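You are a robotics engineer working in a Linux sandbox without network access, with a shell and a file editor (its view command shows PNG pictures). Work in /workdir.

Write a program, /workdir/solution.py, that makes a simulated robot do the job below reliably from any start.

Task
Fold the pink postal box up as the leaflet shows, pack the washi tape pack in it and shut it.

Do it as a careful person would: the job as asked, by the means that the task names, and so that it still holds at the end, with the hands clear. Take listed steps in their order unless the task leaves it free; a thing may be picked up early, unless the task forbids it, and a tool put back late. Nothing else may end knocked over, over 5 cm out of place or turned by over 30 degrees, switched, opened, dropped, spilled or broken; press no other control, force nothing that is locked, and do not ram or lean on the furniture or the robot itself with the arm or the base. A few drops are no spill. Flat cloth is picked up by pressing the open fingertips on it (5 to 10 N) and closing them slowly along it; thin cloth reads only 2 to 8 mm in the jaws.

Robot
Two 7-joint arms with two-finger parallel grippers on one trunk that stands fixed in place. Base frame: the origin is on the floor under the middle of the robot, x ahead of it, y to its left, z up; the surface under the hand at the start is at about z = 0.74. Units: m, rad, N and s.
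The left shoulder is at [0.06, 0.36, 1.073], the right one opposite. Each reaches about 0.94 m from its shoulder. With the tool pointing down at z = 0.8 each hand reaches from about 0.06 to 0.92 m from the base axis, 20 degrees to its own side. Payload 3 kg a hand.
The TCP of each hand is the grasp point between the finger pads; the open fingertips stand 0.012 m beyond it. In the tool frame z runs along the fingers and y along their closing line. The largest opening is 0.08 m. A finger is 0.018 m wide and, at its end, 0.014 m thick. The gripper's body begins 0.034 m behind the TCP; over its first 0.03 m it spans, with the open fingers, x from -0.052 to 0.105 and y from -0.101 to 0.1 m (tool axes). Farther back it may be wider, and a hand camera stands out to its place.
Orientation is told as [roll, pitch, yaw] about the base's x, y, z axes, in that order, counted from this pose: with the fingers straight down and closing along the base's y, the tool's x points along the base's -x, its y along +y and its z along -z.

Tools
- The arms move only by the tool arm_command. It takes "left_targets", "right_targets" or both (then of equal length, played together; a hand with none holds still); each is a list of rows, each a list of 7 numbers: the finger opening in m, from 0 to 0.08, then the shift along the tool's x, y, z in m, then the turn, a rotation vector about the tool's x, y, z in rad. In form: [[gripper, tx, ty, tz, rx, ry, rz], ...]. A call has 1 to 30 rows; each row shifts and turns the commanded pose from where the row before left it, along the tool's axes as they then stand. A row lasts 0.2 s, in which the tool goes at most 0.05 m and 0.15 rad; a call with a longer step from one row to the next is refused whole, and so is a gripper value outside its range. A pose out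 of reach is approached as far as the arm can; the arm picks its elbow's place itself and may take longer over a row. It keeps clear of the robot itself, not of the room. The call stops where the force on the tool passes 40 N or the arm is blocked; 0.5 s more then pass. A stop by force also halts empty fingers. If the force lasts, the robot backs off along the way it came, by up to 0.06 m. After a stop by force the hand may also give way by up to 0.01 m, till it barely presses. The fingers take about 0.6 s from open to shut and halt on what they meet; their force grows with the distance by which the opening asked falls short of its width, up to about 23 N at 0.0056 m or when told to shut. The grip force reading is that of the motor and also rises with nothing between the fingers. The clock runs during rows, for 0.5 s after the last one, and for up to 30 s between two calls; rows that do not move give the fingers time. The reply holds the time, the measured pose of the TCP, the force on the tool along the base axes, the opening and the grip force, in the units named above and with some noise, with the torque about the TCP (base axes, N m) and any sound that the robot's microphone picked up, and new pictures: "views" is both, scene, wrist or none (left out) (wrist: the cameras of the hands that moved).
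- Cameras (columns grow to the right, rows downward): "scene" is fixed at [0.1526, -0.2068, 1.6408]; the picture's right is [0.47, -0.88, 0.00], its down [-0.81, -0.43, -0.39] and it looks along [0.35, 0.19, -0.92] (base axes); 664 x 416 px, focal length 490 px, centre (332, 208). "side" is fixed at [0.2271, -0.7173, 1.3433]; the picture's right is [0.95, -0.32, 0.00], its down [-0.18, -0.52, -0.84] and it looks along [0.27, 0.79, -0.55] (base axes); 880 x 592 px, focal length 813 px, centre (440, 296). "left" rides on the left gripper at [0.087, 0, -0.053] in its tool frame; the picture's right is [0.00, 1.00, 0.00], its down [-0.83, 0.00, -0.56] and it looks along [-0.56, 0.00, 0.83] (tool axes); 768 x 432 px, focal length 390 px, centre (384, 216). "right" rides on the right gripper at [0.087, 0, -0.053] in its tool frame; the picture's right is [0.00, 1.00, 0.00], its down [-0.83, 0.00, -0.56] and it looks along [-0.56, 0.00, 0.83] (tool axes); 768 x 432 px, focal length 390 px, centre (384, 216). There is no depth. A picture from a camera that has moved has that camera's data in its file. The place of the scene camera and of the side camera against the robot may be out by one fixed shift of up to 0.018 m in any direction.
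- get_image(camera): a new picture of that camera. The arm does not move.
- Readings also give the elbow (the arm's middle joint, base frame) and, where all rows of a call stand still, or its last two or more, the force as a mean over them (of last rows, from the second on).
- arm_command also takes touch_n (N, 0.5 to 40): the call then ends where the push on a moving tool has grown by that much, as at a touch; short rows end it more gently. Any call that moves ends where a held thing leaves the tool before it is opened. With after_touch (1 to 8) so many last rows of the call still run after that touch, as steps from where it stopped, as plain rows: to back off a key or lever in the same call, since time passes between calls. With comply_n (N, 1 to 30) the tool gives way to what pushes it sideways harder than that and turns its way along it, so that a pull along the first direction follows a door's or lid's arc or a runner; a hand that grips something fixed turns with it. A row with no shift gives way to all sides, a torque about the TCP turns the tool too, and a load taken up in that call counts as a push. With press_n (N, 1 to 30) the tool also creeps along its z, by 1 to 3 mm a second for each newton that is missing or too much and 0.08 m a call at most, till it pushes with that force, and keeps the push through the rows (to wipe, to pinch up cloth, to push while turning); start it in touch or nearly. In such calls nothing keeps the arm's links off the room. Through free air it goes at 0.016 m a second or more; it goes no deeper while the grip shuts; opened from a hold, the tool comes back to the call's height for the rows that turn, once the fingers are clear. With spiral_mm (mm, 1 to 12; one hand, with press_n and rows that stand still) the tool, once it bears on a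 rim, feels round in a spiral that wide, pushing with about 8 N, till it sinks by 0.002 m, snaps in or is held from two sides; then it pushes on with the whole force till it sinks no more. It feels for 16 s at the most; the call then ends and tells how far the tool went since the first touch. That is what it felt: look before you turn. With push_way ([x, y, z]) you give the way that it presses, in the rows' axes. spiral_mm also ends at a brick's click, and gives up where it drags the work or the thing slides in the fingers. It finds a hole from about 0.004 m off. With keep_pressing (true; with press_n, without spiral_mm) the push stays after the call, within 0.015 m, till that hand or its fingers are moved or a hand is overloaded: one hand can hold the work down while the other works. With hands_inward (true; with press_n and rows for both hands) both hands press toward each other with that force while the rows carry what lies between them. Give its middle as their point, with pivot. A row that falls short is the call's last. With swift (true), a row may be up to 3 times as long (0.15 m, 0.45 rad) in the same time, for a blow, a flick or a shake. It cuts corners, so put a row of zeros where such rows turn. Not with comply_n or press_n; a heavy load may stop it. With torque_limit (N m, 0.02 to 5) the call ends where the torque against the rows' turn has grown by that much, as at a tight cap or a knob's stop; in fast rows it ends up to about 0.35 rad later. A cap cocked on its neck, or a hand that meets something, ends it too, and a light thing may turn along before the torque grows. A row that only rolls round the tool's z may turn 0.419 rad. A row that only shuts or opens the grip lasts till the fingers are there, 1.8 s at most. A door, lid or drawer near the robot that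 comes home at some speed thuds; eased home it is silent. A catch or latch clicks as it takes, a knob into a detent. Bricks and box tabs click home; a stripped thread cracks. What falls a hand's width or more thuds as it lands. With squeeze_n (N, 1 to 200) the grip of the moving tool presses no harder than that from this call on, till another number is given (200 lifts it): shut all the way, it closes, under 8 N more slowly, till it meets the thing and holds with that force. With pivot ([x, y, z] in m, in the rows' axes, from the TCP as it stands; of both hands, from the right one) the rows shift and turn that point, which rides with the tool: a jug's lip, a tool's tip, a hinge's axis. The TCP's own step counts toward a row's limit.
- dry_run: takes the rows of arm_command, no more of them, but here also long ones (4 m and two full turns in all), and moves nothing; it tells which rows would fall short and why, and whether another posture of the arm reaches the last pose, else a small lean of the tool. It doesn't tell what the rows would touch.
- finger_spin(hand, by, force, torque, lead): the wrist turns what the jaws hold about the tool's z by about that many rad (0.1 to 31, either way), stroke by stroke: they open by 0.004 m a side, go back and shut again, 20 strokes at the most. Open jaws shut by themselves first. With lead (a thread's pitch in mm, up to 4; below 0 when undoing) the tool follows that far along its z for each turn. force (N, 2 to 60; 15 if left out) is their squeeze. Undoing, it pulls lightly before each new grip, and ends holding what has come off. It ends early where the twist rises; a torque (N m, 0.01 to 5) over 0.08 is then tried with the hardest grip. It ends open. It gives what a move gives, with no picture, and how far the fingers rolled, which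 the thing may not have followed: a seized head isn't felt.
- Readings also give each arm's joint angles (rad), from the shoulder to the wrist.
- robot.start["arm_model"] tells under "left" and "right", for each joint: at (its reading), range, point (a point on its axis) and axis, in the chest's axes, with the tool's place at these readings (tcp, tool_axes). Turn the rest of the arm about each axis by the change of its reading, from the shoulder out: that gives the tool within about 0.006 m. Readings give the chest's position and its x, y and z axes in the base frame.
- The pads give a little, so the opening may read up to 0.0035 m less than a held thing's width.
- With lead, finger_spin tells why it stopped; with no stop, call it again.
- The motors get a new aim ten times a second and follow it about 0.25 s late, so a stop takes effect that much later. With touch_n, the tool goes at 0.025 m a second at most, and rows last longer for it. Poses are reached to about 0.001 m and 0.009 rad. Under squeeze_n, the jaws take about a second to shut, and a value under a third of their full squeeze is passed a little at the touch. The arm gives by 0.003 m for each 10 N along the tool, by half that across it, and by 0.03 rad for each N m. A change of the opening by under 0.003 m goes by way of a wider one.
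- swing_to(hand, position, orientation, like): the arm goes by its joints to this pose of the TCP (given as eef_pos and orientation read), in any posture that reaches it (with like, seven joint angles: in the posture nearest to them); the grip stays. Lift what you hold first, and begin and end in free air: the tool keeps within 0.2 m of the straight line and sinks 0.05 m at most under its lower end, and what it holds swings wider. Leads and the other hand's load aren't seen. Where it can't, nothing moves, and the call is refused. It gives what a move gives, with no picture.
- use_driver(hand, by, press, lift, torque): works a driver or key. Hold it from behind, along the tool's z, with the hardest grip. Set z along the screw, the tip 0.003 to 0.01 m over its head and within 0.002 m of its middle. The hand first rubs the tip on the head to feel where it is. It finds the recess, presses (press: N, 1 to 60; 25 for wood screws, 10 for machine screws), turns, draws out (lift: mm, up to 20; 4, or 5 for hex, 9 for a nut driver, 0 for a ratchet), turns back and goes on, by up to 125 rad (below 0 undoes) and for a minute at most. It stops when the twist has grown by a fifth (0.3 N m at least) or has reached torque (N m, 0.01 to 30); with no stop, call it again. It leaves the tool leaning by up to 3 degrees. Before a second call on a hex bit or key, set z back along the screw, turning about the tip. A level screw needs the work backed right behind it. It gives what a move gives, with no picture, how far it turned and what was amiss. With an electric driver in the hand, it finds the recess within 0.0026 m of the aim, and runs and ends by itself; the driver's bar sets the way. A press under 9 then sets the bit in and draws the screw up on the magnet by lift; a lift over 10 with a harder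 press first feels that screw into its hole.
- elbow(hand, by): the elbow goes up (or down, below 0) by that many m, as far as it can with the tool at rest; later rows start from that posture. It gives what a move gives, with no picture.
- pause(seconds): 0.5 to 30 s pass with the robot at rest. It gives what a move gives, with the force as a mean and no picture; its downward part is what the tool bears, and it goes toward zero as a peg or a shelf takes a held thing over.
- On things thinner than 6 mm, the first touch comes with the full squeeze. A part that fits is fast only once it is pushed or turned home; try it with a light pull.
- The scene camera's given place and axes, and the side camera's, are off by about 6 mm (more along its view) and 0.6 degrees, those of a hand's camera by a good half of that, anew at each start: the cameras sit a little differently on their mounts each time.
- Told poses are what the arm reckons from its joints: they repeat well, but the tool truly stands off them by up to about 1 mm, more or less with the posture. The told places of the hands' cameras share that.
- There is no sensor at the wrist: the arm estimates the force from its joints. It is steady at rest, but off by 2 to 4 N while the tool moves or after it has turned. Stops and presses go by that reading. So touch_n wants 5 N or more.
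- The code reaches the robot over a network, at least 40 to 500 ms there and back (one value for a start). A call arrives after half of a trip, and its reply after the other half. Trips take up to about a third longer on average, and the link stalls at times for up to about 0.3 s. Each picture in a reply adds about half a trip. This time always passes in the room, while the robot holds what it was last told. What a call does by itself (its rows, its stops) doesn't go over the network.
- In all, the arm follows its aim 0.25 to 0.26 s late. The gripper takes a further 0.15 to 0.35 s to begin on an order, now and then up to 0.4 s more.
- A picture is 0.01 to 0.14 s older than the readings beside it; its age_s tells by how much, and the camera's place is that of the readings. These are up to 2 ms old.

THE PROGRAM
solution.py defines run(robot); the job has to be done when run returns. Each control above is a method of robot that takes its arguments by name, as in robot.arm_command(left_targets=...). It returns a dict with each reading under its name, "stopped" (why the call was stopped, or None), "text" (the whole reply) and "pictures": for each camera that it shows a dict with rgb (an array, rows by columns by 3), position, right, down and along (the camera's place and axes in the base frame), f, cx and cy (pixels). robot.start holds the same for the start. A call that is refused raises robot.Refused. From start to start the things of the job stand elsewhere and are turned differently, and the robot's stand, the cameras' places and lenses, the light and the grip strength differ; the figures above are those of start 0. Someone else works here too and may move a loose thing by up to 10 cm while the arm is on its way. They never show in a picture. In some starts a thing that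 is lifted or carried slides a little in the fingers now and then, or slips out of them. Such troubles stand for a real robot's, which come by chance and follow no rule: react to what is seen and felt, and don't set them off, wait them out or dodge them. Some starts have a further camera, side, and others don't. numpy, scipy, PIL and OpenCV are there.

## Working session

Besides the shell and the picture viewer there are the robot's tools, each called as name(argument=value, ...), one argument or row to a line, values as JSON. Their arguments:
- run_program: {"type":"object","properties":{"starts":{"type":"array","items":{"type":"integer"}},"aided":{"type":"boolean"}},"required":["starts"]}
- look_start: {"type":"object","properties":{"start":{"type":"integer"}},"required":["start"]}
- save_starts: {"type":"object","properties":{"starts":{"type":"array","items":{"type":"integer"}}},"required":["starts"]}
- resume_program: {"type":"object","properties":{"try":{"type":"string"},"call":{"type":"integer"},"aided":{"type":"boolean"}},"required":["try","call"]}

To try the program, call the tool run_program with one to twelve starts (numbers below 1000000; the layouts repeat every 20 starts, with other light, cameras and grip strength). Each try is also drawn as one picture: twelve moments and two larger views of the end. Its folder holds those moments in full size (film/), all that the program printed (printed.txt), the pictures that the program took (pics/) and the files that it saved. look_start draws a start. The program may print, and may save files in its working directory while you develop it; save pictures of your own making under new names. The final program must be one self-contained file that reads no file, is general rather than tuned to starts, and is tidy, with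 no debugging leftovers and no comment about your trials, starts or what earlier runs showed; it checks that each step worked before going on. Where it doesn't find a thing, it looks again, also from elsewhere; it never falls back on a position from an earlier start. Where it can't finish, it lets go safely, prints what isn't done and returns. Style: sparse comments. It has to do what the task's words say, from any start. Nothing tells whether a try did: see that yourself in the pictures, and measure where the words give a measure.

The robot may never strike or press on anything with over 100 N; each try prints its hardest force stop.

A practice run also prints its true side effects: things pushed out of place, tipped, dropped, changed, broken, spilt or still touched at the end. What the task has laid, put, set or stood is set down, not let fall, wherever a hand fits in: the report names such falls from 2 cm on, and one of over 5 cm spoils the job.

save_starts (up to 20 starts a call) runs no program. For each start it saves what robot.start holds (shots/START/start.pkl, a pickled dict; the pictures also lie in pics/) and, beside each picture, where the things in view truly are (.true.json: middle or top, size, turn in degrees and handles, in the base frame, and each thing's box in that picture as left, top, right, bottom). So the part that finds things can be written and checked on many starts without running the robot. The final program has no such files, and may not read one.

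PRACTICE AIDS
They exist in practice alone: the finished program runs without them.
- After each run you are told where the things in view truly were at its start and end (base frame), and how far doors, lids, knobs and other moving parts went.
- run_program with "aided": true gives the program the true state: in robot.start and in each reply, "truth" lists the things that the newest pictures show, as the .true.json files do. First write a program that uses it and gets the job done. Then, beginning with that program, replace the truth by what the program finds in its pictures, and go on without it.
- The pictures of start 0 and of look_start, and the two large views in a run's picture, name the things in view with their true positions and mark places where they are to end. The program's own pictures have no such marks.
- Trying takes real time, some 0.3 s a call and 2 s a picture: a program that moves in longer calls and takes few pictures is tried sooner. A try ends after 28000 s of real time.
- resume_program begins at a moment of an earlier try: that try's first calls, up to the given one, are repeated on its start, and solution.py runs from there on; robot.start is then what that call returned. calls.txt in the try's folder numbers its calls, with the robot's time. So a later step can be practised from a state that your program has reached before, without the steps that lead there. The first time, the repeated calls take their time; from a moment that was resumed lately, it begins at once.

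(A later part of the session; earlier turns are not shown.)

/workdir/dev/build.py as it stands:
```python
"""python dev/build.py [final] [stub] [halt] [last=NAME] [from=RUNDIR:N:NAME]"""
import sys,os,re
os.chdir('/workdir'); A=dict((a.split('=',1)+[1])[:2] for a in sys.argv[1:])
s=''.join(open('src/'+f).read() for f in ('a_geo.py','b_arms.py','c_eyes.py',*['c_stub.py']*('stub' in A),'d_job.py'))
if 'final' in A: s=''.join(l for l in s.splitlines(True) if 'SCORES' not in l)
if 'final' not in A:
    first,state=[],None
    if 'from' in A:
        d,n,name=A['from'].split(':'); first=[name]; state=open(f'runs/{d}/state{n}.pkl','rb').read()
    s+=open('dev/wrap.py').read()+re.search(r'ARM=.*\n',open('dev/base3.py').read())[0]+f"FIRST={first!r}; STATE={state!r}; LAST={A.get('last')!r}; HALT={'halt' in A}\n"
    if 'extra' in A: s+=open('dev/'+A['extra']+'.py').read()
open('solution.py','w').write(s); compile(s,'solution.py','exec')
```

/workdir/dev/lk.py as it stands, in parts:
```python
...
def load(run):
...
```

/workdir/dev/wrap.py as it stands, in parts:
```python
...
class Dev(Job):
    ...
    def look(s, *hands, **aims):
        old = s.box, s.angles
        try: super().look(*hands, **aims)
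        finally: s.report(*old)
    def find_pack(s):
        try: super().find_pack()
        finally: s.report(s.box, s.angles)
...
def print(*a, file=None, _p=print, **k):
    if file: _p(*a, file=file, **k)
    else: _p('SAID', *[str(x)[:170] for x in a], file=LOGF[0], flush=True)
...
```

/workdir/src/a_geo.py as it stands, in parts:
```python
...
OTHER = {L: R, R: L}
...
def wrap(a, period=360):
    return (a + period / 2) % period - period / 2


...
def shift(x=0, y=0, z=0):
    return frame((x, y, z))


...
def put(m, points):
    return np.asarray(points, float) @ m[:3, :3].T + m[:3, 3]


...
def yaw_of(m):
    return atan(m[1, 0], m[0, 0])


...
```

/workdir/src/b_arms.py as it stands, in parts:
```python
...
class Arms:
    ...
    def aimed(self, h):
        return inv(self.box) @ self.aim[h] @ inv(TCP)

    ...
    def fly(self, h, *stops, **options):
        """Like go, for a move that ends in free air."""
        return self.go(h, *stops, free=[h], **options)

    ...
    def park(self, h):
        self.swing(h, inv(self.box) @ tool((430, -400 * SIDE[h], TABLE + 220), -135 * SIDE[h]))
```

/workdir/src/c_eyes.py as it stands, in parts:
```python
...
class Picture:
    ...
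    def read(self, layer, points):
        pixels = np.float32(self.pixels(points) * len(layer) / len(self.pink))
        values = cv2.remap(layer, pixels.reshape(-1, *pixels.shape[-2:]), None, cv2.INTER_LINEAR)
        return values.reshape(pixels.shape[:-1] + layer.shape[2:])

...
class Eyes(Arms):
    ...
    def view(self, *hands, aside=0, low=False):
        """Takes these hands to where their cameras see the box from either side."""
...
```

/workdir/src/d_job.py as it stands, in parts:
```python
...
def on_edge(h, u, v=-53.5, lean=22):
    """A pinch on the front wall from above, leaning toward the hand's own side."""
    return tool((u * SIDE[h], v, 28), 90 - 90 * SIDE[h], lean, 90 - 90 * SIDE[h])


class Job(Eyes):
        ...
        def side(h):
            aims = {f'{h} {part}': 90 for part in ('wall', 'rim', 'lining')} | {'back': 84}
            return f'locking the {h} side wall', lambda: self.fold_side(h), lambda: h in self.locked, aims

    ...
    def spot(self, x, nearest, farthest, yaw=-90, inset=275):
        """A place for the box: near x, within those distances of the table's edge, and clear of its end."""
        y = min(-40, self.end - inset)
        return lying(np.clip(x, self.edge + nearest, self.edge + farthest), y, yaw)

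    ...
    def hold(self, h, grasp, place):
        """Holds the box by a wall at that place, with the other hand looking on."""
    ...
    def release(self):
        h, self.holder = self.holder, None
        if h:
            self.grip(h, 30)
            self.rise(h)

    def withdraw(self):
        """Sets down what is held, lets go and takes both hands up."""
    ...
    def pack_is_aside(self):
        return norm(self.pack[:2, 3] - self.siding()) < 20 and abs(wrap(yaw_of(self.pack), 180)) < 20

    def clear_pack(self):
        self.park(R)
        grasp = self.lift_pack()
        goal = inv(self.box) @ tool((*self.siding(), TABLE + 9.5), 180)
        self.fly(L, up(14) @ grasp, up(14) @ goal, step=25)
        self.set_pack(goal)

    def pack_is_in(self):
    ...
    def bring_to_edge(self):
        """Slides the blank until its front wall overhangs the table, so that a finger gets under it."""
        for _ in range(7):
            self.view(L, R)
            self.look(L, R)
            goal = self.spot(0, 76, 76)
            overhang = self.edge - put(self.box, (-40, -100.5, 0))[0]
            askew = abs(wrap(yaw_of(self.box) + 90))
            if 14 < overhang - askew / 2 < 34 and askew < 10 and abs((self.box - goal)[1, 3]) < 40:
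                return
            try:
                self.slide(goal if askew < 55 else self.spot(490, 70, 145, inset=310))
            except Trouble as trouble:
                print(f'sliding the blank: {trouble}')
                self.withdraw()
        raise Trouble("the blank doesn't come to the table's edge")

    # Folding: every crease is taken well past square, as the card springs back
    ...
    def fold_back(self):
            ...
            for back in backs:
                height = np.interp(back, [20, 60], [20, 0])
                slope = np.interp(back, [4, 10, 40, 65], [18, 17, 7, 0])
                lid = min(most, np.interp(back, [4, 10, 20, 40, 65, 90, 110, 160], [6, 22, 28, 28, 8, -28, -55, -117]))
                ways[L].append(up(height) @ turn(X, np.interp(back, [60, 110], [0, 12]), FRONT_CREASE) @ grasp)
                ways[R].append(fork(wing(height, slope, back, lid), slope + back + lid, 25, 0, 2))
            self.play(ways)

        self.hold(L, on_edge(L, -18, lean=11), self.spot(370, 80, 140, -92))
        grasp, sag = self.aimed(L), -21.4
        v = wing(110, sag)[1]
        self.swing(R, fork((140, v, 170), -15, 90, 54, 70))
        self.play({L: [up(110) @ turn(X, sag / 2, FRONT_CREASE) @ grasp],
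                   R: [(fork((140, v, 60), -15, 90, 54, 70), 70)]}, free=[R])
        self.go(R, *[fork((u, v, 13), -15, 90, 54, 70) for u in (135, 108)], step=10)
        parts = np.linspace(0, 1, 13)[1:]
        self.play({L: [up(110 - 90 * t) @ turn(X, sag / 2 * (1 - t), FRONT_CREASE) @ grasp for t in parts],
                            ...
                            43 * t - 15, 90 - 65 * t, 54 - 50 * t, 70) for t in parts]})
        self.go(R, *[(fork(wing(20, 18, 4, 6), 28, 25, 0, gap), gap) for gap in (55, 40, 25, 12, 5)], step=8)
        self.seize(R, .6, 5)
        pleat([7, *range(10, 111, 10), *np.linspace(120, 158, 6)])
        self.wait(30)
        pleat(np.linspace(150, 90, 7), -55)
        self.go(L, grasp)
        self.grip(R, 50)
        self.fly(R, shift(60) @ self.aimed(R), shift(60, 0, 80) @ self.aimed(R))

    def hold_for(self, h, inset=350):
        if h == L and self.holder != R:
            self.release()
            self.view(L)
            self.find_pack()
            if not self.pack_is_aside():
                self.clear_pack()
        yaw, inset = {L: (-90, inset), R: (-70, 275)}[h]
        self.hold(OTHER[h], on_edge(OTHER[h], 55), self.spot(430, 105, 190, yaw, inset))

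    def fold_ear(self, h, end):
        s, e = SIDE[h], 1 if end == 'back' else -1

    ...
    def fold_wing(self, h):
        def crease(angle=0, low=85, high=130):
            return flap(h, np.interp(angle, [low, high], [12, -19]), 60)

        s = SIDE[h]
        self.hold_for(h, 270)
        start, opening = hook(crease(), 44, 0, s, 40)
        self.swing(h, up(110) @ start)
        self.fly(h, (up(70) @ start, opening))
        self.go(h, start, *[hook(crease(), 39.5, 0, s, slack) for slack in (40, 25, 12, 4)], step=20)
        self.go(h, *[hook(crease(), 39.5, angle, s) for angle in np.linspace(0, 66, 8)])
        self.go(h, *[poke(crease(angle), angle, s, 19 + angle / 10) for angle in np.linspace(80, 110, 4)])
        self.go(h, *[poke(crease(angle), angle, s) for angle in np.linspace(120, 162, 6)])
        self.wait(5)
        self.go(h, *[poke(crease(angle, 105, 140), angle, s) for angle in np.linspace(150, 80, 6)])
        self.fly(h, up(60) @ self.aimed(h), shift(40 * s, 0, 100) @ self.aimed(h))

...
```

```bash
cd /workdir && ls; ls -t runs 2>/dev/null | head; cat dev/t2.py; cat dev/sim.py; cat src/c_stub.py; cat dev/lk.py
```

```text
dev
pics
runs
shots
solution.py
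src
start0
077_start27
077_start22
076_start32
076_start29
076_start24
076_start26
076_start27
076_start35
076_start33
076_start21
import os,sys,time; sys.path[:0]=['/workdir','/workdir/dev']
from sim import *
import solution
LAY={0:(399,-103,-75,577,136,153,275,225),1:(486,-123,-97,450,88,9,325,125),3:(494,-13,102,733,68,-172,325,125),5:(348,-98,-78,541,52,-25,225,125),7:(362,55,-87,508,138,-86,225,225),8:(379,-90,-134,532,106,148,225,195),11:(471,-323,-41,499,-21,53,325,75),14:(446,14,-112,532,226,-5,325,275),16:(359,-101,-94,578,98,55,275,175),18:(684,-105,162,702,75,-124,525,175)}
n=int(sys.argv[1]); a=LAY[n]; os.makedirs(f'/tmp/w{n}',exist_ok=True); os.chdir(f'/tmp/w{n}')
s=Sim(box=a[:3],pack=(*a[3:6],12),xf=a[6],yl=a[7],start=n,k=140,fmu=.7)
t=time.time(); solution.run(s); s.save(); print(time.time()-t)
"""Rough offline stand-in for the robot: floating hands, elasto-plastic card, kinematic arms."""
import mujoco, sys
sys.path.insert(0,'/workdir/dev')
from geo import *
from scipy.spatial import ConvexHull
def cube(x,y,z): return [(a,b,c) for a in x for b in y for c in z]
def cyl(r,z0,z1): return [(r*cos(a),r*sin(a),z) for a in range(0,360,30) for z in (z0,z1)]
HAND={'body':cube((-22,22),(-100,100),(-46,))+cube((-31,31),(-102,102),(-60,-105)),
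      'blk':cube((-52,-25),(-22,22),(-58,-95)),'cam':cube((70,105),(-18,18),(-48,-80)),
      'strut':cube((80,92),(-7,7),(-70,))+cube((25,40),(-7,7),(-118,)),'l7':cyl(46,-105,-200)}
FING=cube((-8.6,8.6),(0,13),(0,))+cube((-10.5,10.5),(0,26.4),(-42,-52))
def seg(a,b,c,d):
    t=np.linspace(0,1,12)[:,None]; return np.linalg.norm((a+(b-a)*t)[:,None]-(c+(d-c)*t)[None],axis=2).min()
class Arm:
    def __init__(s,m):
        s.q0=np.array(m['at']); s.q=s.q0.copy(); s.lim=np.array(m['range']); o=np.array([0,0,1072.8])
        s.pt=np.array(m['point'])*1000+o; s.ax=np.array(m['axis']); s.ax/=np.linalg.norm(s.ax,axis=1)[:,None]
        s.T0=frame(np.array(m['tcp'])*1000+o,Rot.from_matrix(np.array(m['tool_axes']).T).as_matrix())
    def fk(s,q):
        Rs=Rot.from_rotvec(s.ax*(q-s.q0)[:,None]).as_matrix(); T=np.eye(4); P=[]; A=[]
        for i in range(7):
            P.append(put(T,s.pt[i])); A.append(T[:3,:3]@s.ax[i]); T=T@frame(s.pt[i]-Rs[i]@s.pt[i],Rs[i])
        return T@s.T0,np.array(P),np.array(A)
    def ik(s,goal):
        for it in range(25):
            T,P,A=s.fk(s.q); e=np.r_[(goal[:3,3]-T[:3,3])/1000,Rot.from_matrix(goal[:3,:3]@T[:3,:3].T).as_rotvec()*.3]
            if np.abs(e).max()<2e-4: break
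            J=np.r_[np.cross(A,T[:3,3]-P).T/1000,A.T*.3]
            dq=J.T@np.linalg.solve(J@J.T+1e-4*np.eye(6),e)
            blocked=((s.q+dq<s.lim[:,0])|(s.q+dq>s.lim[:,1]))
            if blocked.any() and it%2: J[:,blocked]=0; dq=J.T@np.linalg.solve(J@J.T+1e-4*np.eye(6),e)
            s.q=np.clip(s.q+np.clip(dq,-.2,.2),*s.lim.T)
        return np.linalg.norm(e)*1000
    def caps(s):
        T,P,A=s.fk(s.q); z=T[:3,2]
        return [(P[0]-Z*330,P[0],75),(P[0],P[2],65),(P[2],P[3],65),(P[3],P[4],60),(P[4],P[6]-107*z,55),(P[6]-150*z,P[6]-20*z,48),(P[4]-np.sign(P[0,1])*A[5]*75,P[4]-np.sign(P[0,1])*A[5]*65+(P[3]-P[4])*.35,50)]
class Refused(Exception): pass
class Sim:
    Refused=Refused
    def __init__(s,box=(360,-100,-90),ang={},pack=(578,98,55,10),start=16,k=100,mu=.5,hands=None,latched=(),leaf=660,fmu=.9,xf=275,yl=175):
        st=pickle.load(open(f'/workdir/shots/{start}/start.pkl','rb'))
        s.arm={h:Arm(st['arm_model'][h]) for h in (L,R)}; s.meshes={}; s.model=st['arm_model']
        def geom(name,pts,extra=''):
            s.meshes[name]=np.array(pts,float); return f'<geom name="{name}" type="mesh" mesh="{name}" {extra}/>'
        f=lambda v:' '.join(f'{x:.6g}' for x in np.ravel(v))
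        s.len={}
        def body(n):
            par,at,ax,pts=PANELS[n]; pts=np.array(pts)
            area=abs(np.sum(pts[:,0]*np.roll(pts[:,1],1)-pts[:,1]*np.roll(pts[:,0],1)))/2
            o=f'<body name="{n}">'
            if par is None: o+='<freejoint/>'
            else:
                l=np.ptp(pts[:,0 if ax[0] else 1])/177; s.len[n]=l
                o+=f'<joint name="{n}" pos="{f(np.array(at)/1000)}" axis="{f(ax)}" stiffness="{k/13*l*.0573}" frictionloss="{k*l*.00007}" damping="{l*.004}" armature="2e-5" solimpfriction=".999 .999 .001" solreffriction=".004 1"/>'
            o+=geom(n,[(a,b,z) for a,b in pts for z in (.1,1.9)],f'mass="{max(area*5.3e-7,.0005)}" contype="1" conaffinity="15"')
            return o+''.join(body(c) for c in PANELS if PANELS[c][0]==n)+'</body>'
        w=body('base')+'<body name="pack"><freejoint/>'+geom('pack',cube((-62,62),(-22,22),(-10,10)),'mass=".04" contype="1" conaffinity="15"')+'</body>'
        eq=act=''
        for h,ct in ((L,2),(R,4)):
            c=f'contype="{ct}" conaffinity="{15-ct}"'
            w+=f'<body name="{h}" gravcomp="1"><freejoint/><inertial pos="0 0 0" mass="4" diaginertia=".05 .05 .05"/>'+''.join(geom(h[0].upper()+n,p,c) for n,p in HAND.items())
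            for sg,n in ((1,'p'),(-1,'m')):
                w+=f'<body name="{h}{n}" gravcomp="1"><joint name="{h}{n}" type="slide" axis="0 {sg} 0" range="0 .04" damping="300" armature="1"/>'+geom(h[0].upper()+'f'+n,np.array(FING)*(1,sg,1),c+' mass=".02" friction="%s"'%fmu)+'</body>'
                act+=f'<position joint="{h}{n}" kp="8200" forcerange="-23 23"/>'
            w+='</body>'; eq+=f'<joint joint1="{h}p" joint2="{h}m" solref=".004 1" solimp=".99 .99 .001"/>'
        for q in 'lr': eq+=''.join(f'<joint name="{q}{n}" joint1="{q}{n}" polycoef="1.5708 0 0 0 0" solref=".01 1" solimp=".999 .999 .001" active="false"/>' for n in ('O','T','I','fe','be'))
        eq+='<joint name="lockF" joint1="F" polycoef="1.5708 0 0 0 0" solref=".01 1" solimp=".999 .999 .001" active="%s"/>'%str(len(latched)==2).lower()
        s.xf=xf; s.yl=yl; c='contype="8" conaffinity="7"'
        fixed=f'<geom name="table" type="box" size=".31 .6 .02" pos="{xf/1000+.31} {yl/1000-.6} .72" {c}/>'+geom('PLATE',cube((-100,150),(-500,500),(700,740)),c)+geom('PEGS',cube((xf+120,xf+280),(yl-703,yl-647),(740,760))+cube((xf+137,xf+263),(yl-683,yl-667),(788,)),c)+geom('SIGN',cube((xf+408,xf+601),(yl-510,yl-70),(740,))+cube((xf+601,),(yl-510,yl-70),(1005,)),c)
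        xml=f'''<mujoco><option timestep=".001" cone="elliptic" impratio="10" integrator="implicitfast"><flag multiccd="enable"/></option>
<default><geom friction="{mu}" solref=".004 1" solimp=".99 .999 .0005"/></default>
<asset>{''.join(f'<mesh name="{n}" vertex="{f(p/1000)}"/>' for n,p in s.meshes.items())}</asset>
<worldbody>{fixed}{w}</worldbody><equality>{eq}</equality><actuator>{act}</actuator></mujoco>'''
        s.m=m=mujoco.MjModel.from_xml_string(xml); s.d=d=mujoco.MjData(m)
        s.names=list(s.len); s.adr=np.array([m.joint(n).qposadr[0] for n in s.names])
        s.jid=[m.joint(n).id for n in s.names]; s.My=k*np.array([s.len[n] for n in s.names]); s.peak=np.array([13+abs(np.ravel(ang.get(n,0))[-1])/.6 for n in s.names])
        s.place('base',shift(box[0],box[1],740)@turn(Z,box[2])); s.place('pack',shift(pack[0],pack[1],740+pack[3])@turn(Z,pack[2]))
        for n,a in ang.items():
            a=a if isinstance(a,tuple) else (a,a*.95); i=m.joint(n).qposadr[0]; d.qpos[i]=np.radians(a[0]); m.qpos_spring[i]=np.radians(a[1])
        for q,sg in (('l',-1),('r',1)):
            i=m.equality(q+'O').id; d.eq_active[i:i+5]=q in latched
        s.aim={}; s.g={}; s.keep={}; s.sq={L:23,R:23}; s.leaf=leaf
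        for h in (L,R):
            a=s.arm[h]; T=a.T0
            if hands and h in hands:
                D=inv(T)@hands[h]@shift(z=-TIP); r=Rot.from_matrix(D[:3,:3]).as_rotvec()
                for t in np.linspace(0,1,20): a.ik(T@frame(D[:3,3]*t,Rot.from_rotvec(r*t).as_matrix()))
                T=T@D
            s.aim[h]=T; s.g[h]=.08; s.place(h,T@shift(z=TIP)); d.joint(h+'p').qpos=d.joint(h+'m').qpos=.04
        s.bid={h:m.body(h).id for h in (L,R)}; s.dof={h:m.body(h).dofadr[0] for h in (L,R)}
        s.gname=[m.geom(i).name for i in range(m.ngeom)]; s.shots=[]
        mujoco.mj_forward(m,d); s.notes={}; s.run(s.aim,.2); s.start=s.reply()
    def place(s,n,T):
        a=s.m.jnt_qposadr[s.m.body(n).jntadr[0]]; s.d.qpos[a:a+7]=[*T[:3,3]/1000,*np.roll(Rot.from_matrix(T[:3,:3]).as_quat(),1)]
    def pose(s,n): b=s.d.body(n); return frame(b.xpos*1000,b.xmat.reshape(3,3))
    def run(s,to,dt):
        m,d=s.m,s.d; N=int(dt/.005); tr={}; ts=np.arange(1,N+1)/N; e=np.zeros(3); f6=np.zeros(6)
        for h in (L,R):
            a=s.aim[h]; b=to.get(h,a); r=Rot.from_matrix(a[:3,:3])*Rot.from_rotvec(Rot.from_matrix(a[:3,:3].T@b[:3,:3]).as_rotvec()*ts[:,None])
            p=(a[:3,3]+(b[:3,3]-a[:3,3])*ts[:,None]+r.apply([0,0,TIP]))/1000
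            tr[h]=(p,np.roll(r.as_quat(),1,axis=1),(p[-1]-p[0])/dt*N/(N-1),Rot.from_matrix(a[:3,:3].T@b[:3,:3]).as_rotvec()/dt)
        d.ctrl[:]=np.repeat([s.g[h]/2 if s.g[h]>0 else -.003 for h in (L,R)],2)
        m.actuator_forcerange[:,0]=np.repeat([-min(23,s.sq[h]) for h in (L,R)],2)
        for i in range(N):
            for h,(p,q,v,w) in tr.items():
                b=s.bid[h]; k=s.dof[h]; mujoco.mju_subQuat(e,q[i],d.xquat[b])
                d.qfrc_applied[k:k+3]=4500*(p[i]-d.xpos[b])+250*(v-d.qvel[k:k+3])
                d.qfrc_applied[k+3:k+6]=60*e+3*(w-d.qvel[k+3:k+6])
            mujoco.mj_step(m,d,5)
            if i%4: continue
            th=np.degrees(d.qpos[s.adr]); t0=np.degrees(m.qpos_spring[s.adr])
            s.peak=np.maximum(s.peak,abs(th)); gap=13+.43*(s.peak-13); m.jnt_stiffness[s.jid]=s.My/gap*.0573
            rev=np.minimum(gap,36); t0=np.clip(t0+(th-t0)*.02/90,th-np.where(t0>=0,gap,rev),th+np.where(t0<=0,gap,rev)); m.qpos_spring[s.adr]=np.radians(t0)
            for q,sg in (('l',-1),('r',1)):
                j=m.equality(q+'O').id
                if not d.eq_active[j] and th[s.names.index(q+'O')]>80 and np.linalg.norm(put(s.pose(q+'I'),(sg*190.8,0,1))-put(s.pose('base'),(sg*85.9,0,2)))<2.5 and th[s.names.index(q+'T')]>84: d.eq_active[j:j+3]=1; s.notes['sound click '+q]=0
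            s.F={L:np.zeros(3),R:np.zeros(3)}
            for j in range(d.ncon):
                c=d.contact[j]; a,b=s.gname[c.geom1],s.gname[c.geom2]
                for x,y,sg in ((a,b,-1),(b,a,1)):
                    if x[0] in 'LR':
                        mujoco.mj_contactForce(m,d,j,f6); s.F[L if x[0]=='L' else R]+=sg*c.frame.reshape(3,3).T@f6[:3]
                        key=(x[:2] if x[1]=='f' else x.upper())+':'+y; s.notes[key]=max(s.notes.get(key,0),f6[0])
        s.aim.update(to)
    def reply(s,stopped=None):
        r={'t':s.d.time,'stopped':stopped,'pictures':{c:None for c in ('scene','side',L,R)}}
        for h in (L,R):
            T=s.pose(h)@shift(z=-TIP); r[h+'_eef_pos']=T[:3,3]/1000; r[h+'_orientation']=Rot.from_matrix(T[:3,:3]@np.diag([-1.,1,-1])).as_euler('xyz')
            r[h+'_force']=s.F[h]; r[h+'_torque']=np.zeros(3); r[h+'_grip_width']=2*s.d.joint(h+'p').qpos[0]; r[h+'_finger_force']=-s.d.actuator_force[0 if h==L else 2]; r[h+'_joint angles']=s.arm[h].q
        tr=[]
        for n,name,z in (('base','pink postal box',1),('pack','washi tape pack',0)):
            T=s.pose(n); tr.append({'name':name,'centre':put(T,(0,0,z))/1000,'yaw':atan(T[1,0],T[0,0]),'tilt':round(np.degrees(np.arccos(min(1,T[2,2]))))})
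        LN=dict(F='front wall',B='back wall',lid='lid',tk='tuck flap',**{q[0]+a:q+' '+b for q in (L,R) for a,b in dict(fe='front ear',be='back ear',O='outer wall',T='wall top',I='inner wall',w='lid wing').items()})
        tr+=[{'name':'pink postal box '+LN[n],'now':a} for n,a in zip(s.names,np.degrees(s.d.qpos[s.adr]))]+[{'name':'letter rack','centre':[(s.xf+200)/1000,(s.yl-675)/1000]}]
        r['chest position']=[0,0,1.0728]; r['chest axes']=np.eye(3); r['arm_model']=s.model
        r['truth']=tr; r['angles']=dict(zip(s.names,np.degrees(s.d.qpos[s.adr])))
        r['text']='t:'+(f'\n{stopped}' if stopped else '')+''.join('\n'+k for k in s.notes if 'sound' in k)
        r['notes']={k:v for k,v in s.notes.items() if 'sound' not in k}; s.notes={}
        return r
    def arm_command(s,left_targets=None,right_targets=None,press_n=None,push_way=None,squeeze_n=None,touch_n=None,**kw):
        W={h:x for h,x in ((L,left_targets),(R,right_targets)) if x}
        for h in W:
            if squeeze_n: s.sq[h]=squeeze_n
        for rows in zip(*W.values()):
            to={}; dt=.2
            for h,row in zip(W,rows):
                to[h]=s.aim[h]@frame(np.array(row[1:4])*1000,Rot.from_rotvec(row[4:]).as_matrix())
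                if row[0]!=s.g[h] and np.abs(row[1:]).max()<1e-6: dt=.8
                s.g[h]=row[0]
                if press_n:
                    way=s.aim[h][:3,:3]@(push_way or Z); to[h]=frame(way*np.clip((press_n+s.F[h]@way)/5,-2,2))@to[h]
                e=s.arm[h].ik(to[h]); a=s.arm[h]; mg=np.minimum(a.q-a.lim[:,0],a.lim[:,1]-a.q)
                if e>1: s.notes[h[0].upper()+'REACH']=max(e,s.notes.get(h[0].upper()+'REACH',0))
                if mg.min()<.1: s.notes[f'{h[0].upper()}JOINT{mg.argmin()+1}']=mg.min()
            A,B=s.arm[L].caps(),s.arm[R].caps(); gap=min(seg(a[0],a[1],b[0],b[1])-a[2]-b[2] for a in A[2:] for b in B[2:])
            if gap<25: s.notes['ARMGAP']=min(gap,s.notes.get('ARMGAP',99))
            s.run(to,dt)
            for h in (L,R):
                if np.linalg.norm(s.F[h])>40 or (touch_n and h in W and np.linalg.norm(s.F[h])>touch_n):
                    s.aim={k:s.pose(k)@shift(z=-TIP) for k in (L,R)}; s.run({},.3)
                    return s.reply(f'stopped {h}: '+('touch' if touch_n else 'force limit'))
        if press_n and not kw.get('keep_pressing'):
            for h in W: s.aim[h]=s.pose(h)@shift(z=-TIP)
        s.run({},.3); return s.reply()
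    def swing_to(s,hand,position,orientation,like):
        T=frame(np.array(position)*1000,Rot.from_euler('xyz',orientation).as_matrix()@np.diag([-1.,1,-1])); s.arm[hand].q=np.array(like)
        s.run({hand:T},1.5); s.run({},.3); return s.reply()
    def pause(s,seconds):
        s.run({},.3); th=s.d.qpos[s.adr]; s.m.qpos_spring[s.adr]+=(th-s.m.qpos_spring[s.adr])*seconds/90; s.d.time+=seconds; return s.reply()
    def get_image(s,camera):
        if camera=='side': s.shots.append(s.draw())
        return s.reply()
    def draw(s,size=300):
        c=put(s.pose('base'),(0,40,60)); out=[]
        for az,el in ((-80,12),(-160,35)):
            al=-np.array([cos(az)*cos(el),sin(az)*cos(el),sin(el)]); rt=np.cross(al,Z); rt/=np.linalg.norm(rt); M=np.array([rt,np.cross(al,rt),al])
            im=np.full((size,size*4//3,3),235,np.uint8); zb=np.full(im.shape[:2],1e9); yy,xx=np.mgrid[:size,:size*4//3]
            for n,p in s.meshes.items():
                if n in ('PLATE','SIGN'): continue
                P=(put(s.pose(s.m.body(s.m.geom(n).bodyid[0]).name),p)-c)@M.T*size/330+(size*2/3,size/2,0); H=ConvexHull(P)
                col=np.array((90,140,230) if n[0]=='L' else (90,200,120) if n[0]=='R' else (200,200,60) if n=='pack' else (245,140,150))
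                for t,e in zip(H.simplices,H.equations):
                    if e[2]>-1e-3: continue
                    mk=cv2.fillConvexPoly(np.zeros(zb.shape,np.uint8),np.int32(P[t,:2]*16),1,shift=4)>0
                    z=np.clip(-(e[0]*xx+e[1]*yy+e[3])/e[2],P[t,2].min(),P[t,2].max()); mk&=z<zb; zb[mk]=z[mk]
                    im[mk]=col*(.6+.4*(e[:3]@M@[-.3,-.5,.8]))
            out.append(im)
        return np.vstack(out)
    def save(s,name='s'):
        if s.shots: cv2.imwrite(f'/workdir/pics/{name}.png',np.hstack(s.shots[-5:])[...,::-1])
class Eyes(Eyes):
    def snap(self, *hands):
        for c in ('scene', *hands): self.robot.get_image(camera=c)

    def look(self, *hands, **aims):
        self.snap(*hands)
        b = self.T['pink postal box']
        self.box = lying(b['centre'][0] * 1000, b['centre'][1] * 1000, b['yaw'])
        self.angles.update(self.true)

    def find_pack(self):
        self.snap(L)
        b = self.T['washi tape pack']
        self.pack = lying(b['centre'][0] * 1000, b['centre'][1] * 1000, b['yaw'])

    def survey(self):
        for h in SIDE:
            self.park(h)
        self.look()
        self.find_pack()
        for azimuth in (50, 140):
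            for h in SIDE:
                self.around(h, -azimuth * SIDE[h], 60 * Y, 190, 235)
        x, y = np.array(self.T['letter rack']['centre'][:2]) * 1000
        self.edge, self.end = x - 200, y + 680


def spot_pack(pictures, pose, reach): return pose


"""helpers to replay looks"""
import pickle,sys,os,cv2,numpy as np
sys.path[:0]=['/workdir','/workdir/src']
from a_geo import *
def load(run):
    Ls=pickle.load(open(f'/workdir/runs/{run}/looks.pkl','rb'))
    files=sorted((f for f in os.listdir(f'/workdir/runs/{run}/pics') if f.endswith('.png') and not f.startswith('000') and 'side' not in f),key=lambda f:int(f.split('_')[0]))
    need=[(c,p) for l in Ls for c,p in l['shots'].items()]
    files=files[len(files)-len(need):] if len(files)>len(need)+2 else files
    for (c,p),f in zip(need,files):
        assert c in f,(run,c,f); p['file']=f'/workdir/runs/{run}/pics/{f}'
    for l in Ls: l['run']=run
    return Ls
def pics(l):
    return {c:dict(p,rgb=cv2.imread(p['file'])[...,::-1].copy()) for c,p in l['shots'].items()}
def proj(p,pts):
    d=(np.asarray(pts,float)-np.array(p['position'])*1000)@np.array([p['right'],p['down'],p['along']]).T
    return d[...,:2]/d[...,2:]*p['f']+(p['cx'],p['cy'])
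def tbox(l):
    b=l['T']['pink postal box']; return lying(b['centre'][0]*1000,b['centre'][1]*1000,b['yaw'])
def tpack(l):
    b=l['T']['washi tape pack']; return lying(b['centre'][0]*1000,b['centre'][1]*1000,b['yaw'])@up(b['foot_top_z'][0]*1000-740)
def draw(im,pr,box,angles,col=(0,255,0)):
    F=folded(**angles)
    for n,(_,_,_,o) in PANELS.items():
        q=pr(put(box@F[n],np.c_[o,np.ones(len(o))]))
        cv2.polylines(im,[np.round((q-.5)*16).astype(np.int32)],True,col,1,cv2.LINE_AA,4)
def sheet(ims,name,cols=2,scale=1):
    ims=[cv2.resize(i,None,fx=scale,fy=scale,interpolation=cv2.INTER_AREA) for i in ims]
    w=max(i.shape[1] for i in ims);h=max(i.shape[0] for i in ims)
    W=np.zeros((h*((len(ims)+cols-1)//cols),w*cols,3),np.uint8)
    for k,i in enumerate(ims): W[k//cols*h:k//cols*h+i.shape[0],k%cols*w:k%cols*w+i.shape[1]]=i
    cv2.imwrite(f'/workdir/pics/{name}.png',W[...,::-1])
if __name__=='__main__':
    run=sys.argv[1]; Ls=load(run); ims=[]
    for l in Ls:
        if str(l['n']) in sys.argv[4:]:
            for c,p in pics(l).items():
                im=p['rgb']
                if 'truth' in sys.argv: draw(im,lambda x:proj(p,x),tbox(l),l['true'])
                if c!='scene': im=im[::-1,::-1].copy()
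                cv2.putText(im,f"{p['n']} {c}",(4,16),0,.6,(255,255,0),2); ims.append(im)
    sheet(ims,'m1',int(sys.argv[2]),float(sys.argv[3]))
```

```bash
cd /workdir && python - <<'E'
import re
p='src/d_job.py'; s=open(p).read()
def rep(a,b):
    global s
    assert s.count(a)==1,(a,s.count(a)); s=s.replace(a,b)
rep("""    def clear_pack(self):
        self.park(R)
        grasp""","""    def clear_pack(self):
        self.find_pack()
        if self.pack_is_aside():
            return
        if not self.holder:
            self.park(R)
        grasp""")
rep("""        if h == L and self.holder != R:
            self.release()
            self.view(L)
            self.find_pack()
            if not self.pack_is_aside():
                self.clear_pack()
        yaw, inset = {L: (-90, inset), R: (-70, 275)}[h]
        self.hold(OTHER[h], on_edge(OTHER[h], 55), self.spot(430, 105, 190, yaw, inset))
""","""        yaw, inset = {L: (-90, inset), R: (-70, 275)}[h]
        self.hold(OTHER[h], on_edge(OTHER[h], 55), self.spot(430, 105, 190, yaw, inset))
        if h == L and not self.locked:
            self.clear_pack()
""")
rep("""        for _ in range(7):
            self.view(L, R)
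            self.look(L, R)
            goal = self.spot(0, 76, 76)
            overhang = self.edge - put(self.box, (-40, -100.5, 0))[0]
            askew = abs(wrap(yaw_of(self.box) + 90))
            if 14 < overhang - askew / 2 < 34""","""        for _ in range(7):
            self.view(L, R)
            self.look(L, R)
            goal = self.spot(0, 76, 76)
            overhang = self.edge - put(self.box, (-40, -101.4, 0))[0]
            askew = abs(wrap(yaw_of(self.box) + 90))
            if 15 < overhang - askew / 2 < 35""")
rep("""                print(f'sliding the blank: {trouble}')
                self.withdraw()
""","""                print(f'sliding the blank: {trouble}')
                self.withdraw()
            self.clear_pack()
""")
rep("self.spot(370, 80, 140, -92))","self.spot(370, 80, 140, np.interp(self.edge, [420, 525], [-92, -117])))")
open(p,'w').write(s)
E
python dev/build.py stub && timeout 550 python dev/t2.py 18; grep -n "STEP\|REACH\|SAID\|ARMGAP" /tmp/w18/log.txt | cut -c1-200 | head -70
python - <<'E'
import json,glob
for n in range(20):
    T={}
    for f in glob.glob(f'/workdir/shots/{n}/pics/*.true.json'):
        d=json.load(open(f)); d=d if isinstance(d,list) else d.get('things',d)
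        for t in d: T[t['name']]=t
    b,p,r=[T.get(k) for k in ('pink postal box','washi tape pack','letter rack')]
    f=lambda t:t and (round(t['centre'][0]*1000),round(t['centre'][1]*1000),round(t.get('yaw',0)))
    print(n,f(b),f(p),r and (round(r['centre'][0]*1000-200),round(r['centre'][1]*1000+680)))
E
```

```text
59.40825843811035
1:STEP finding the box and the pack 0 {'box': [0.0, 0.0, 0.0], 'edge': None, 'end': None, 'holder': None, 'locked': set()}
8:STEP moving the pack aside 9 {'box': [684.0, -105.0, 162.0], 'edge': 525, 'end': 180, 'holder': None, 'locked': set()}
18:STEP folding the front wall 26 {'box': [684.0, -105.0, 162.0], 'edge': 525, 'end': 180, 'holder': None, 'locked': set()}
74:STEP folding the back wall 108 {'box': [601.7, -130.1, -92.1], 'edge': 525, 'end': 180, 'holder': None, 'locked': set()}
93:STEP folding the right back ear in 133 {'box': [605.4, -94.1, -116.9], 'edge': 525, 'end': 180, 'holder': 'left', 'locked': set()}
107:STEP folding the right front ear in 153 {'box': [629.9, -94.5, -70.0], 'edge': 525, 'end': 180, 'holder': 'left', 'locked': set()}
114:STEP folding the left back ear in 163 {'box': [629.6, -94.3, -70.1], 'edge': 525, 'end': 180, 'holder': 'left', 'locked': set()}
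129:STEP folding the left front ear in 186 {'box': [630.1, -170.2, -90.1], 'edge': 525, 'end': 180, 'holder': 'right', 'locked': set()}
136:STEP locking the left side wall 198 {'box': [629.9, -170.3, -90.0], 'edge': 525, 'end': 180, 'holder': 'right', 'locked': set()}
151:STEP locking the right side wall 218 {'box': [629.9, -170.5, -89.9], 'edge': 525, 'end': 180, 'holder': 'right', 'locked': {'left'}}
176:STEP folding the right lid wing 249 {'box': [629.9, -94.9, -70.1], 'edge': 525, 'end': 180, 'holder': 'left', 'locked': {'right', 'left'}}
182:  257:327 fold_wing+12 r[45 119 40] e[0.2 0.3 0.5] F[1 1 2] g18.1 |[-1 0 1] 0/0 back=86 lid=-105 rw=158 {Lf:F=26 RREACH=18 ARMGAP=10}
184:  259:334 fold_wing+14 r[80 111 92] e[0.0 0.0 0.0] F[0 0 0] g18.0 |[-1 0 1] 0/0 back=88 lid=-82 rw=94 {RREACH=1810 ARMGAP=-98 RJOINT4=0 RJOINT1=0 RJOINT6=0}
185:  260:335 fold_wing+15 r[120 111 192] e[0.0 0.0 0.0] F[0 0 0] g18.0 |[-1 0 1] 0/0 {RREACH=387 RJOINT5=0}
187:STEP folding the left lid wing 263 {'box': [629.8, -94.2, -69.9], 'edge': 525, 'end': 180, 'holder': 'left', 'locked': {'right', 'left'}}
201:  282:361 fold_wing+12 l[-45 119 40] e[-0.2 0.2 0.5] F[-1 1 3] g18.1 |[1 0 1] -0/0 back=86 lid=-106 lw=158 {LREACH=91}
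203:  284:368 fold_wing+14 l[-80 111 92] e[0.0 0.0 0.0] F[0 0 0] g18.0 |[1 0 1] -0/0 back=89 lid=-85 lw=93 {LREACH=1814 LJOINT4=0 ARMGAP=-89 LJOINT1=0}
204:  285:369 fold_wing+15 l[-120 111 192] e[0.0 0.0 0.0] F[0 0 0] g18.0 |[1 0 1] -0/0 {LREACH=675 LJOINT6=0}
206:STEP packing the washi tape 288 {'box': [630.0, -90.5, -90.1], 'edge': 525, 'end': 180, 'holder': 'right', 'locked': {'right', 'left'}}
219:STEP folding the tuck flap and the lid up 312 {'box': [630.0, -90.5, -90.1], 'edge': 525, 'end': 180, 'holder': None, 'locked': {'right', 'left'}}
231:SAID folding the tuck flap and the lid up: the left hand has missed its grip
240:SAID folding the tuck flap and the lid up: not done yet
250:SAID folding the tuck flap and the lid up: the left hand has missed its grip
258:  361:439 view+9 l[-190 20 125] e[0.0 0.0 0.0] F[0 0 0] g80.0 |[0 0 1] 0/0 back=87 {LJOINT6=0 LREACH=1}
259:SAID folding the tuck flap and the lid up: not done yet
269:SAID folding the tuck flap and the lid up: the left hand has missed its grip
277:  386:462 view+9 l[-190 20 125] e[0.0 0.0 0.0] F[0 0 0] g80.0 |[0 0 1] 0/0 {LJOINT6=0 LREACH=1}
278:SAID folding the tuck flap and the lid up: not done yet
288:SAID folding the tuck flap and the lid up: the left hand has missed its grip
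296:  411:484 view+9 l[-190 20 125] e[0.0 0.0 0.0] F[0 0 0] g80.0 |[0 0 1] -0/0 {LJOINT6=0 LREACH=2}
297:SAID folding the tuck flap and the lid up: not done yet
307:SAID folding the tuck flap and the lid up: the left hand has missed its grip
315:  436:507 view+9 l[-190 20 125] e[0.0 0.0 0.0] F[0 0 0] g80.0 |[0 0 1] 0/0 {LJOINT6=0 LREACH=2}
316:SAID folding the tuck flap and the lid up: not done yet
318:  440:507 withdraw+14 l[-190 20 125] e[0.0 0.0 0.0] F[0 0 0] g80.0 |[0 0 1] 0/0 {LREACH=2 LJOINT6=0}
322:  444:511 withdraw+17 r[190 -18 162] e[0.0 0.0 0.0] F[0 0 0] g80.0 |[0 0 1] 0/0 {RREACH=83}
323:  445:512 rise+3 r[175 -34 207] e[0.0 0.0 0.0] F[0 0 0] g80.0 |[0 0 1] 0/0 {RREACH=22}
0 (399, -103, -75) (577, 136, 153) (275, 230)
1 (486, -123, -97) (450, 88, 9) None
2 (377, -158, -78) (524, 111, 158) (225, 180)
3 (494, -13, 102) (733, 68, -172) (325, 130)
4 (369, -101, -89) (583, 94, 95) None
5 (348, -98, -78) (541, 52, -25) (225, 130)
6 (345, -104, -89) (536, 48, -167) (225, 130)
7 (362, 55, -87) (508, 138, -86) None
8 (379, -90, -134) (532, 106, 148) None
9 (339, -23, -88) (550, 141, 139) (225, 230)
10 (424, -123, -102) (556, 122, -12) (325, 180)
11 (471, -323, -41) (499, -21, 53) (325, 80)
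12 (347, -117, -74) (546, 92, 167) None
13 (372, -85, -106) (514, 109, -24) None
14 (446, 14, -112) (532, 226, -5) None
15 (335, -146, -74) (473, 57, -24) (225, 130)
16 (359, -101, -94) (578, 98, 55) (275, 180)
17 (433, -80, -55) (494, 127, -3) (275, 180)
18 (684, -105, 162) (702, 75, -124) None
19 (393, -122, -92) (566, 63, 56) None
```

```bash
cd /workdir && sed -n 219,232p /tmp/w18/log.txt | cut -c1-200; python - <<'E'
p='src/d_job.py'; s=open(p).read()
def rep(a,b):
    global s
    assert s.count(a)==1,(a,s.count(a)); s=s.replace(a,b)
rep("""    def hold_for(self, h, inset=350):
        yaw, inset = {L: (-90, inset), R: (-70, 275)}[h]
""","""    def hold_for(self, h, yaw=-90, inset=350):
        \"\"\"The other hand holds the box where this one has room to work on its side.\"\"\"
        yaw, inset = (yaw, inset) if h == L else (-70, 275)
""")
rep("self.hold_for(h, 270)","self.hold_for(h, np.interp(self.edge, [420, 525], [-90, -65]), 270)")
rep("""        self.fly(R, shift(60) @ self.aimed(R), shift(60, 0, 80) @ self.aimed(R))
""","""        self.fly(R, shift(60) @ self.aimed(R), shift(60, 0, 80) @ self.aimed(R))
""")
open(p,'w').write(s)
E
grep -h "LOOK" runs/077*/log.txt runs/076*/log.txt | grep "be=" | head -20 | cut -c1-150; python dev/build.py
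```

```text
STEP folding the tuck flap and the lid up 312 {'box': [630.0, -90.5, -90.1], 'edge': 525, 'end': 180, 'holder': None, 'locked': {'right', 'left'}}
  313:391 view+11 swing_to |[0 0 1] 0/0
  314:393 hover+3 swing_to |[0 0 1] 0/0
  318:395 hold+6 r[88 -33 32] e[0.0 0.0 0.0] F[0 0 0] g40.0 |[0 0 1] 0/0
  319:396 hold+7 r[88 -33 32] e[0.0 0.0 0.0] F[0 0 0] g6.5 |[0 0 1] 0/0
  320:399 carry+4 r[33 48 32] e[0.0 -0.1 0.1] F[0 0 0] g6.5 |[-50 5 1] 48/0
  321:401 view+11 swing_to |[0 0 1] 0/0
  324:402 raise_lid+11 swing_to |[0 0 1] 0/0
  325:404 raise_lid+12 l[-45 189 73] e[0.0 0.0 0.0] F[0 0 0] g64.0 |[0 0 1] 0/0
  326:406 raise_lid+13 l[-45 139 151] e[0.0 0.0 0.0] F[0 0 0] g12.0 |[0 0 1] 0/0
  327:407 raise_lid+15 l[-45 139 151] e[0.0 0.0 0.0] F[0 0 0] g-1.1 |[0 0 1] 0/0
TROUBLE the left hand has missed its grip
SAID folding the tuck flap and the lid up: the left hand has missed its grip
  329:408 withdraw+17 l[-45 164 195] e[0.0 0.0 0.0] F[0 0 0] g-1.1 |[0 0 1] 0/0
  109 LOOK 0.90 moved[0.3 -1.4 0.1] back=82 lid=-56 ERR[0.7 -0.9 0.3] rbe=1(-15) lbe=-0(-15)
  115 LOOK 0.90 moved[0.1 0.0 0.0] front=85 ERR[0.7 -0.9 0.3] rbe=0(-15) lbe=-0(-15)
  121 LOOK 0.90 moved[-0.9 -0.6 0.4] front=90 back=79 ERR[0.4 -0.2 0.4] rbe=2(-15) lbe=-0(-15)
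  129 LOOK 0.94 moved[0.8 1.0 -0.2] rbe=85 ERR[-0.1 0.3 0.2] lbe=-0(-15)
  131 LOOK 0.94 moved[-0.1 0.1 0.0] ERR[-0.2 0.4 0.2] lbe=-0(-15)
  139 LOOK 0.96 moved[0.3 -0.8 0.2] rfe=89 ERR[0.1 -0.5 0.4] lbe=-0(-15)
  148 LOOK 0.95 moved[-1.5 0.7 0.1] front=85 lbe=-14 ERR[-1.4 0.2 0.5]
  162 LOOK 0.89 moved[0.0 -0.2 -0.1] lbe=87 ERR[0.3 0.4 0.3]
  129 LOOK 0.92 moved[0.9 -0.2 0.1] back=83 lid=-56 ERR[-0.1 0.5 0.1] rbe=0(-18) lbe=0(-19)
  135 LOOK 0.91 moved[0.0 -0.2 0.1] ERR[0.9 0.3 0.1] rbe=0(-18) lbe=0(-19)
  141 LOOK 0.89 moved[0.3 0.4 -0.1] ERR[0.6 0.5 -0.1] rbe=1(-18) lbe=0(-19)
  149 LOOK 0.95 moved[0.0 0.3 0.0] rbe=87 ERR[0.6 0.8 -0.1] lbe=0(-19)
  151 LOOK 0.95 moved[0.1 0.0 0.0] ERR[0.7 0.8 -0.1] lbe=0(-19)
  159 LOOK 0.95 moved[0.2 -0.5 0.1] rfe=85 ERR[0.8 0.3 -0.1] lbe=0(-18)
  179 LOOK 0.96 moved[-0.2 -17.2 0.4] front=86 back=75 tuck=2 lbe=-9 ERR[0.5 0.2 0.3]
  237 LOOK 0.90 moved[-0.9 -0.4 -0.3] back=79 lbe=89 ERR[-0.8 0.9 0.0]
  299 LOOK 0.98 moved[0.4 -0.9 0.2] rO=90 rT=90 rI=90 ERR[0.2 0.2 0.1] rbe=82(89)
  301 LOOK 0.98 moved[0.0 0.0 0.1] ERR[0.3 0.2 0.2] rbe=82(89)
  314 LOOK 0.98 moved[1.3 -0.2 -0.6] lid=-69 rw=94 ERR[0.7 0.3 -0.5] rbe=82(89)
  323 LOOK 0.96 moved[-0.9 1.0 0.3] ERR[-0.2 1.3 -0.2] rbe=82(89)
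```

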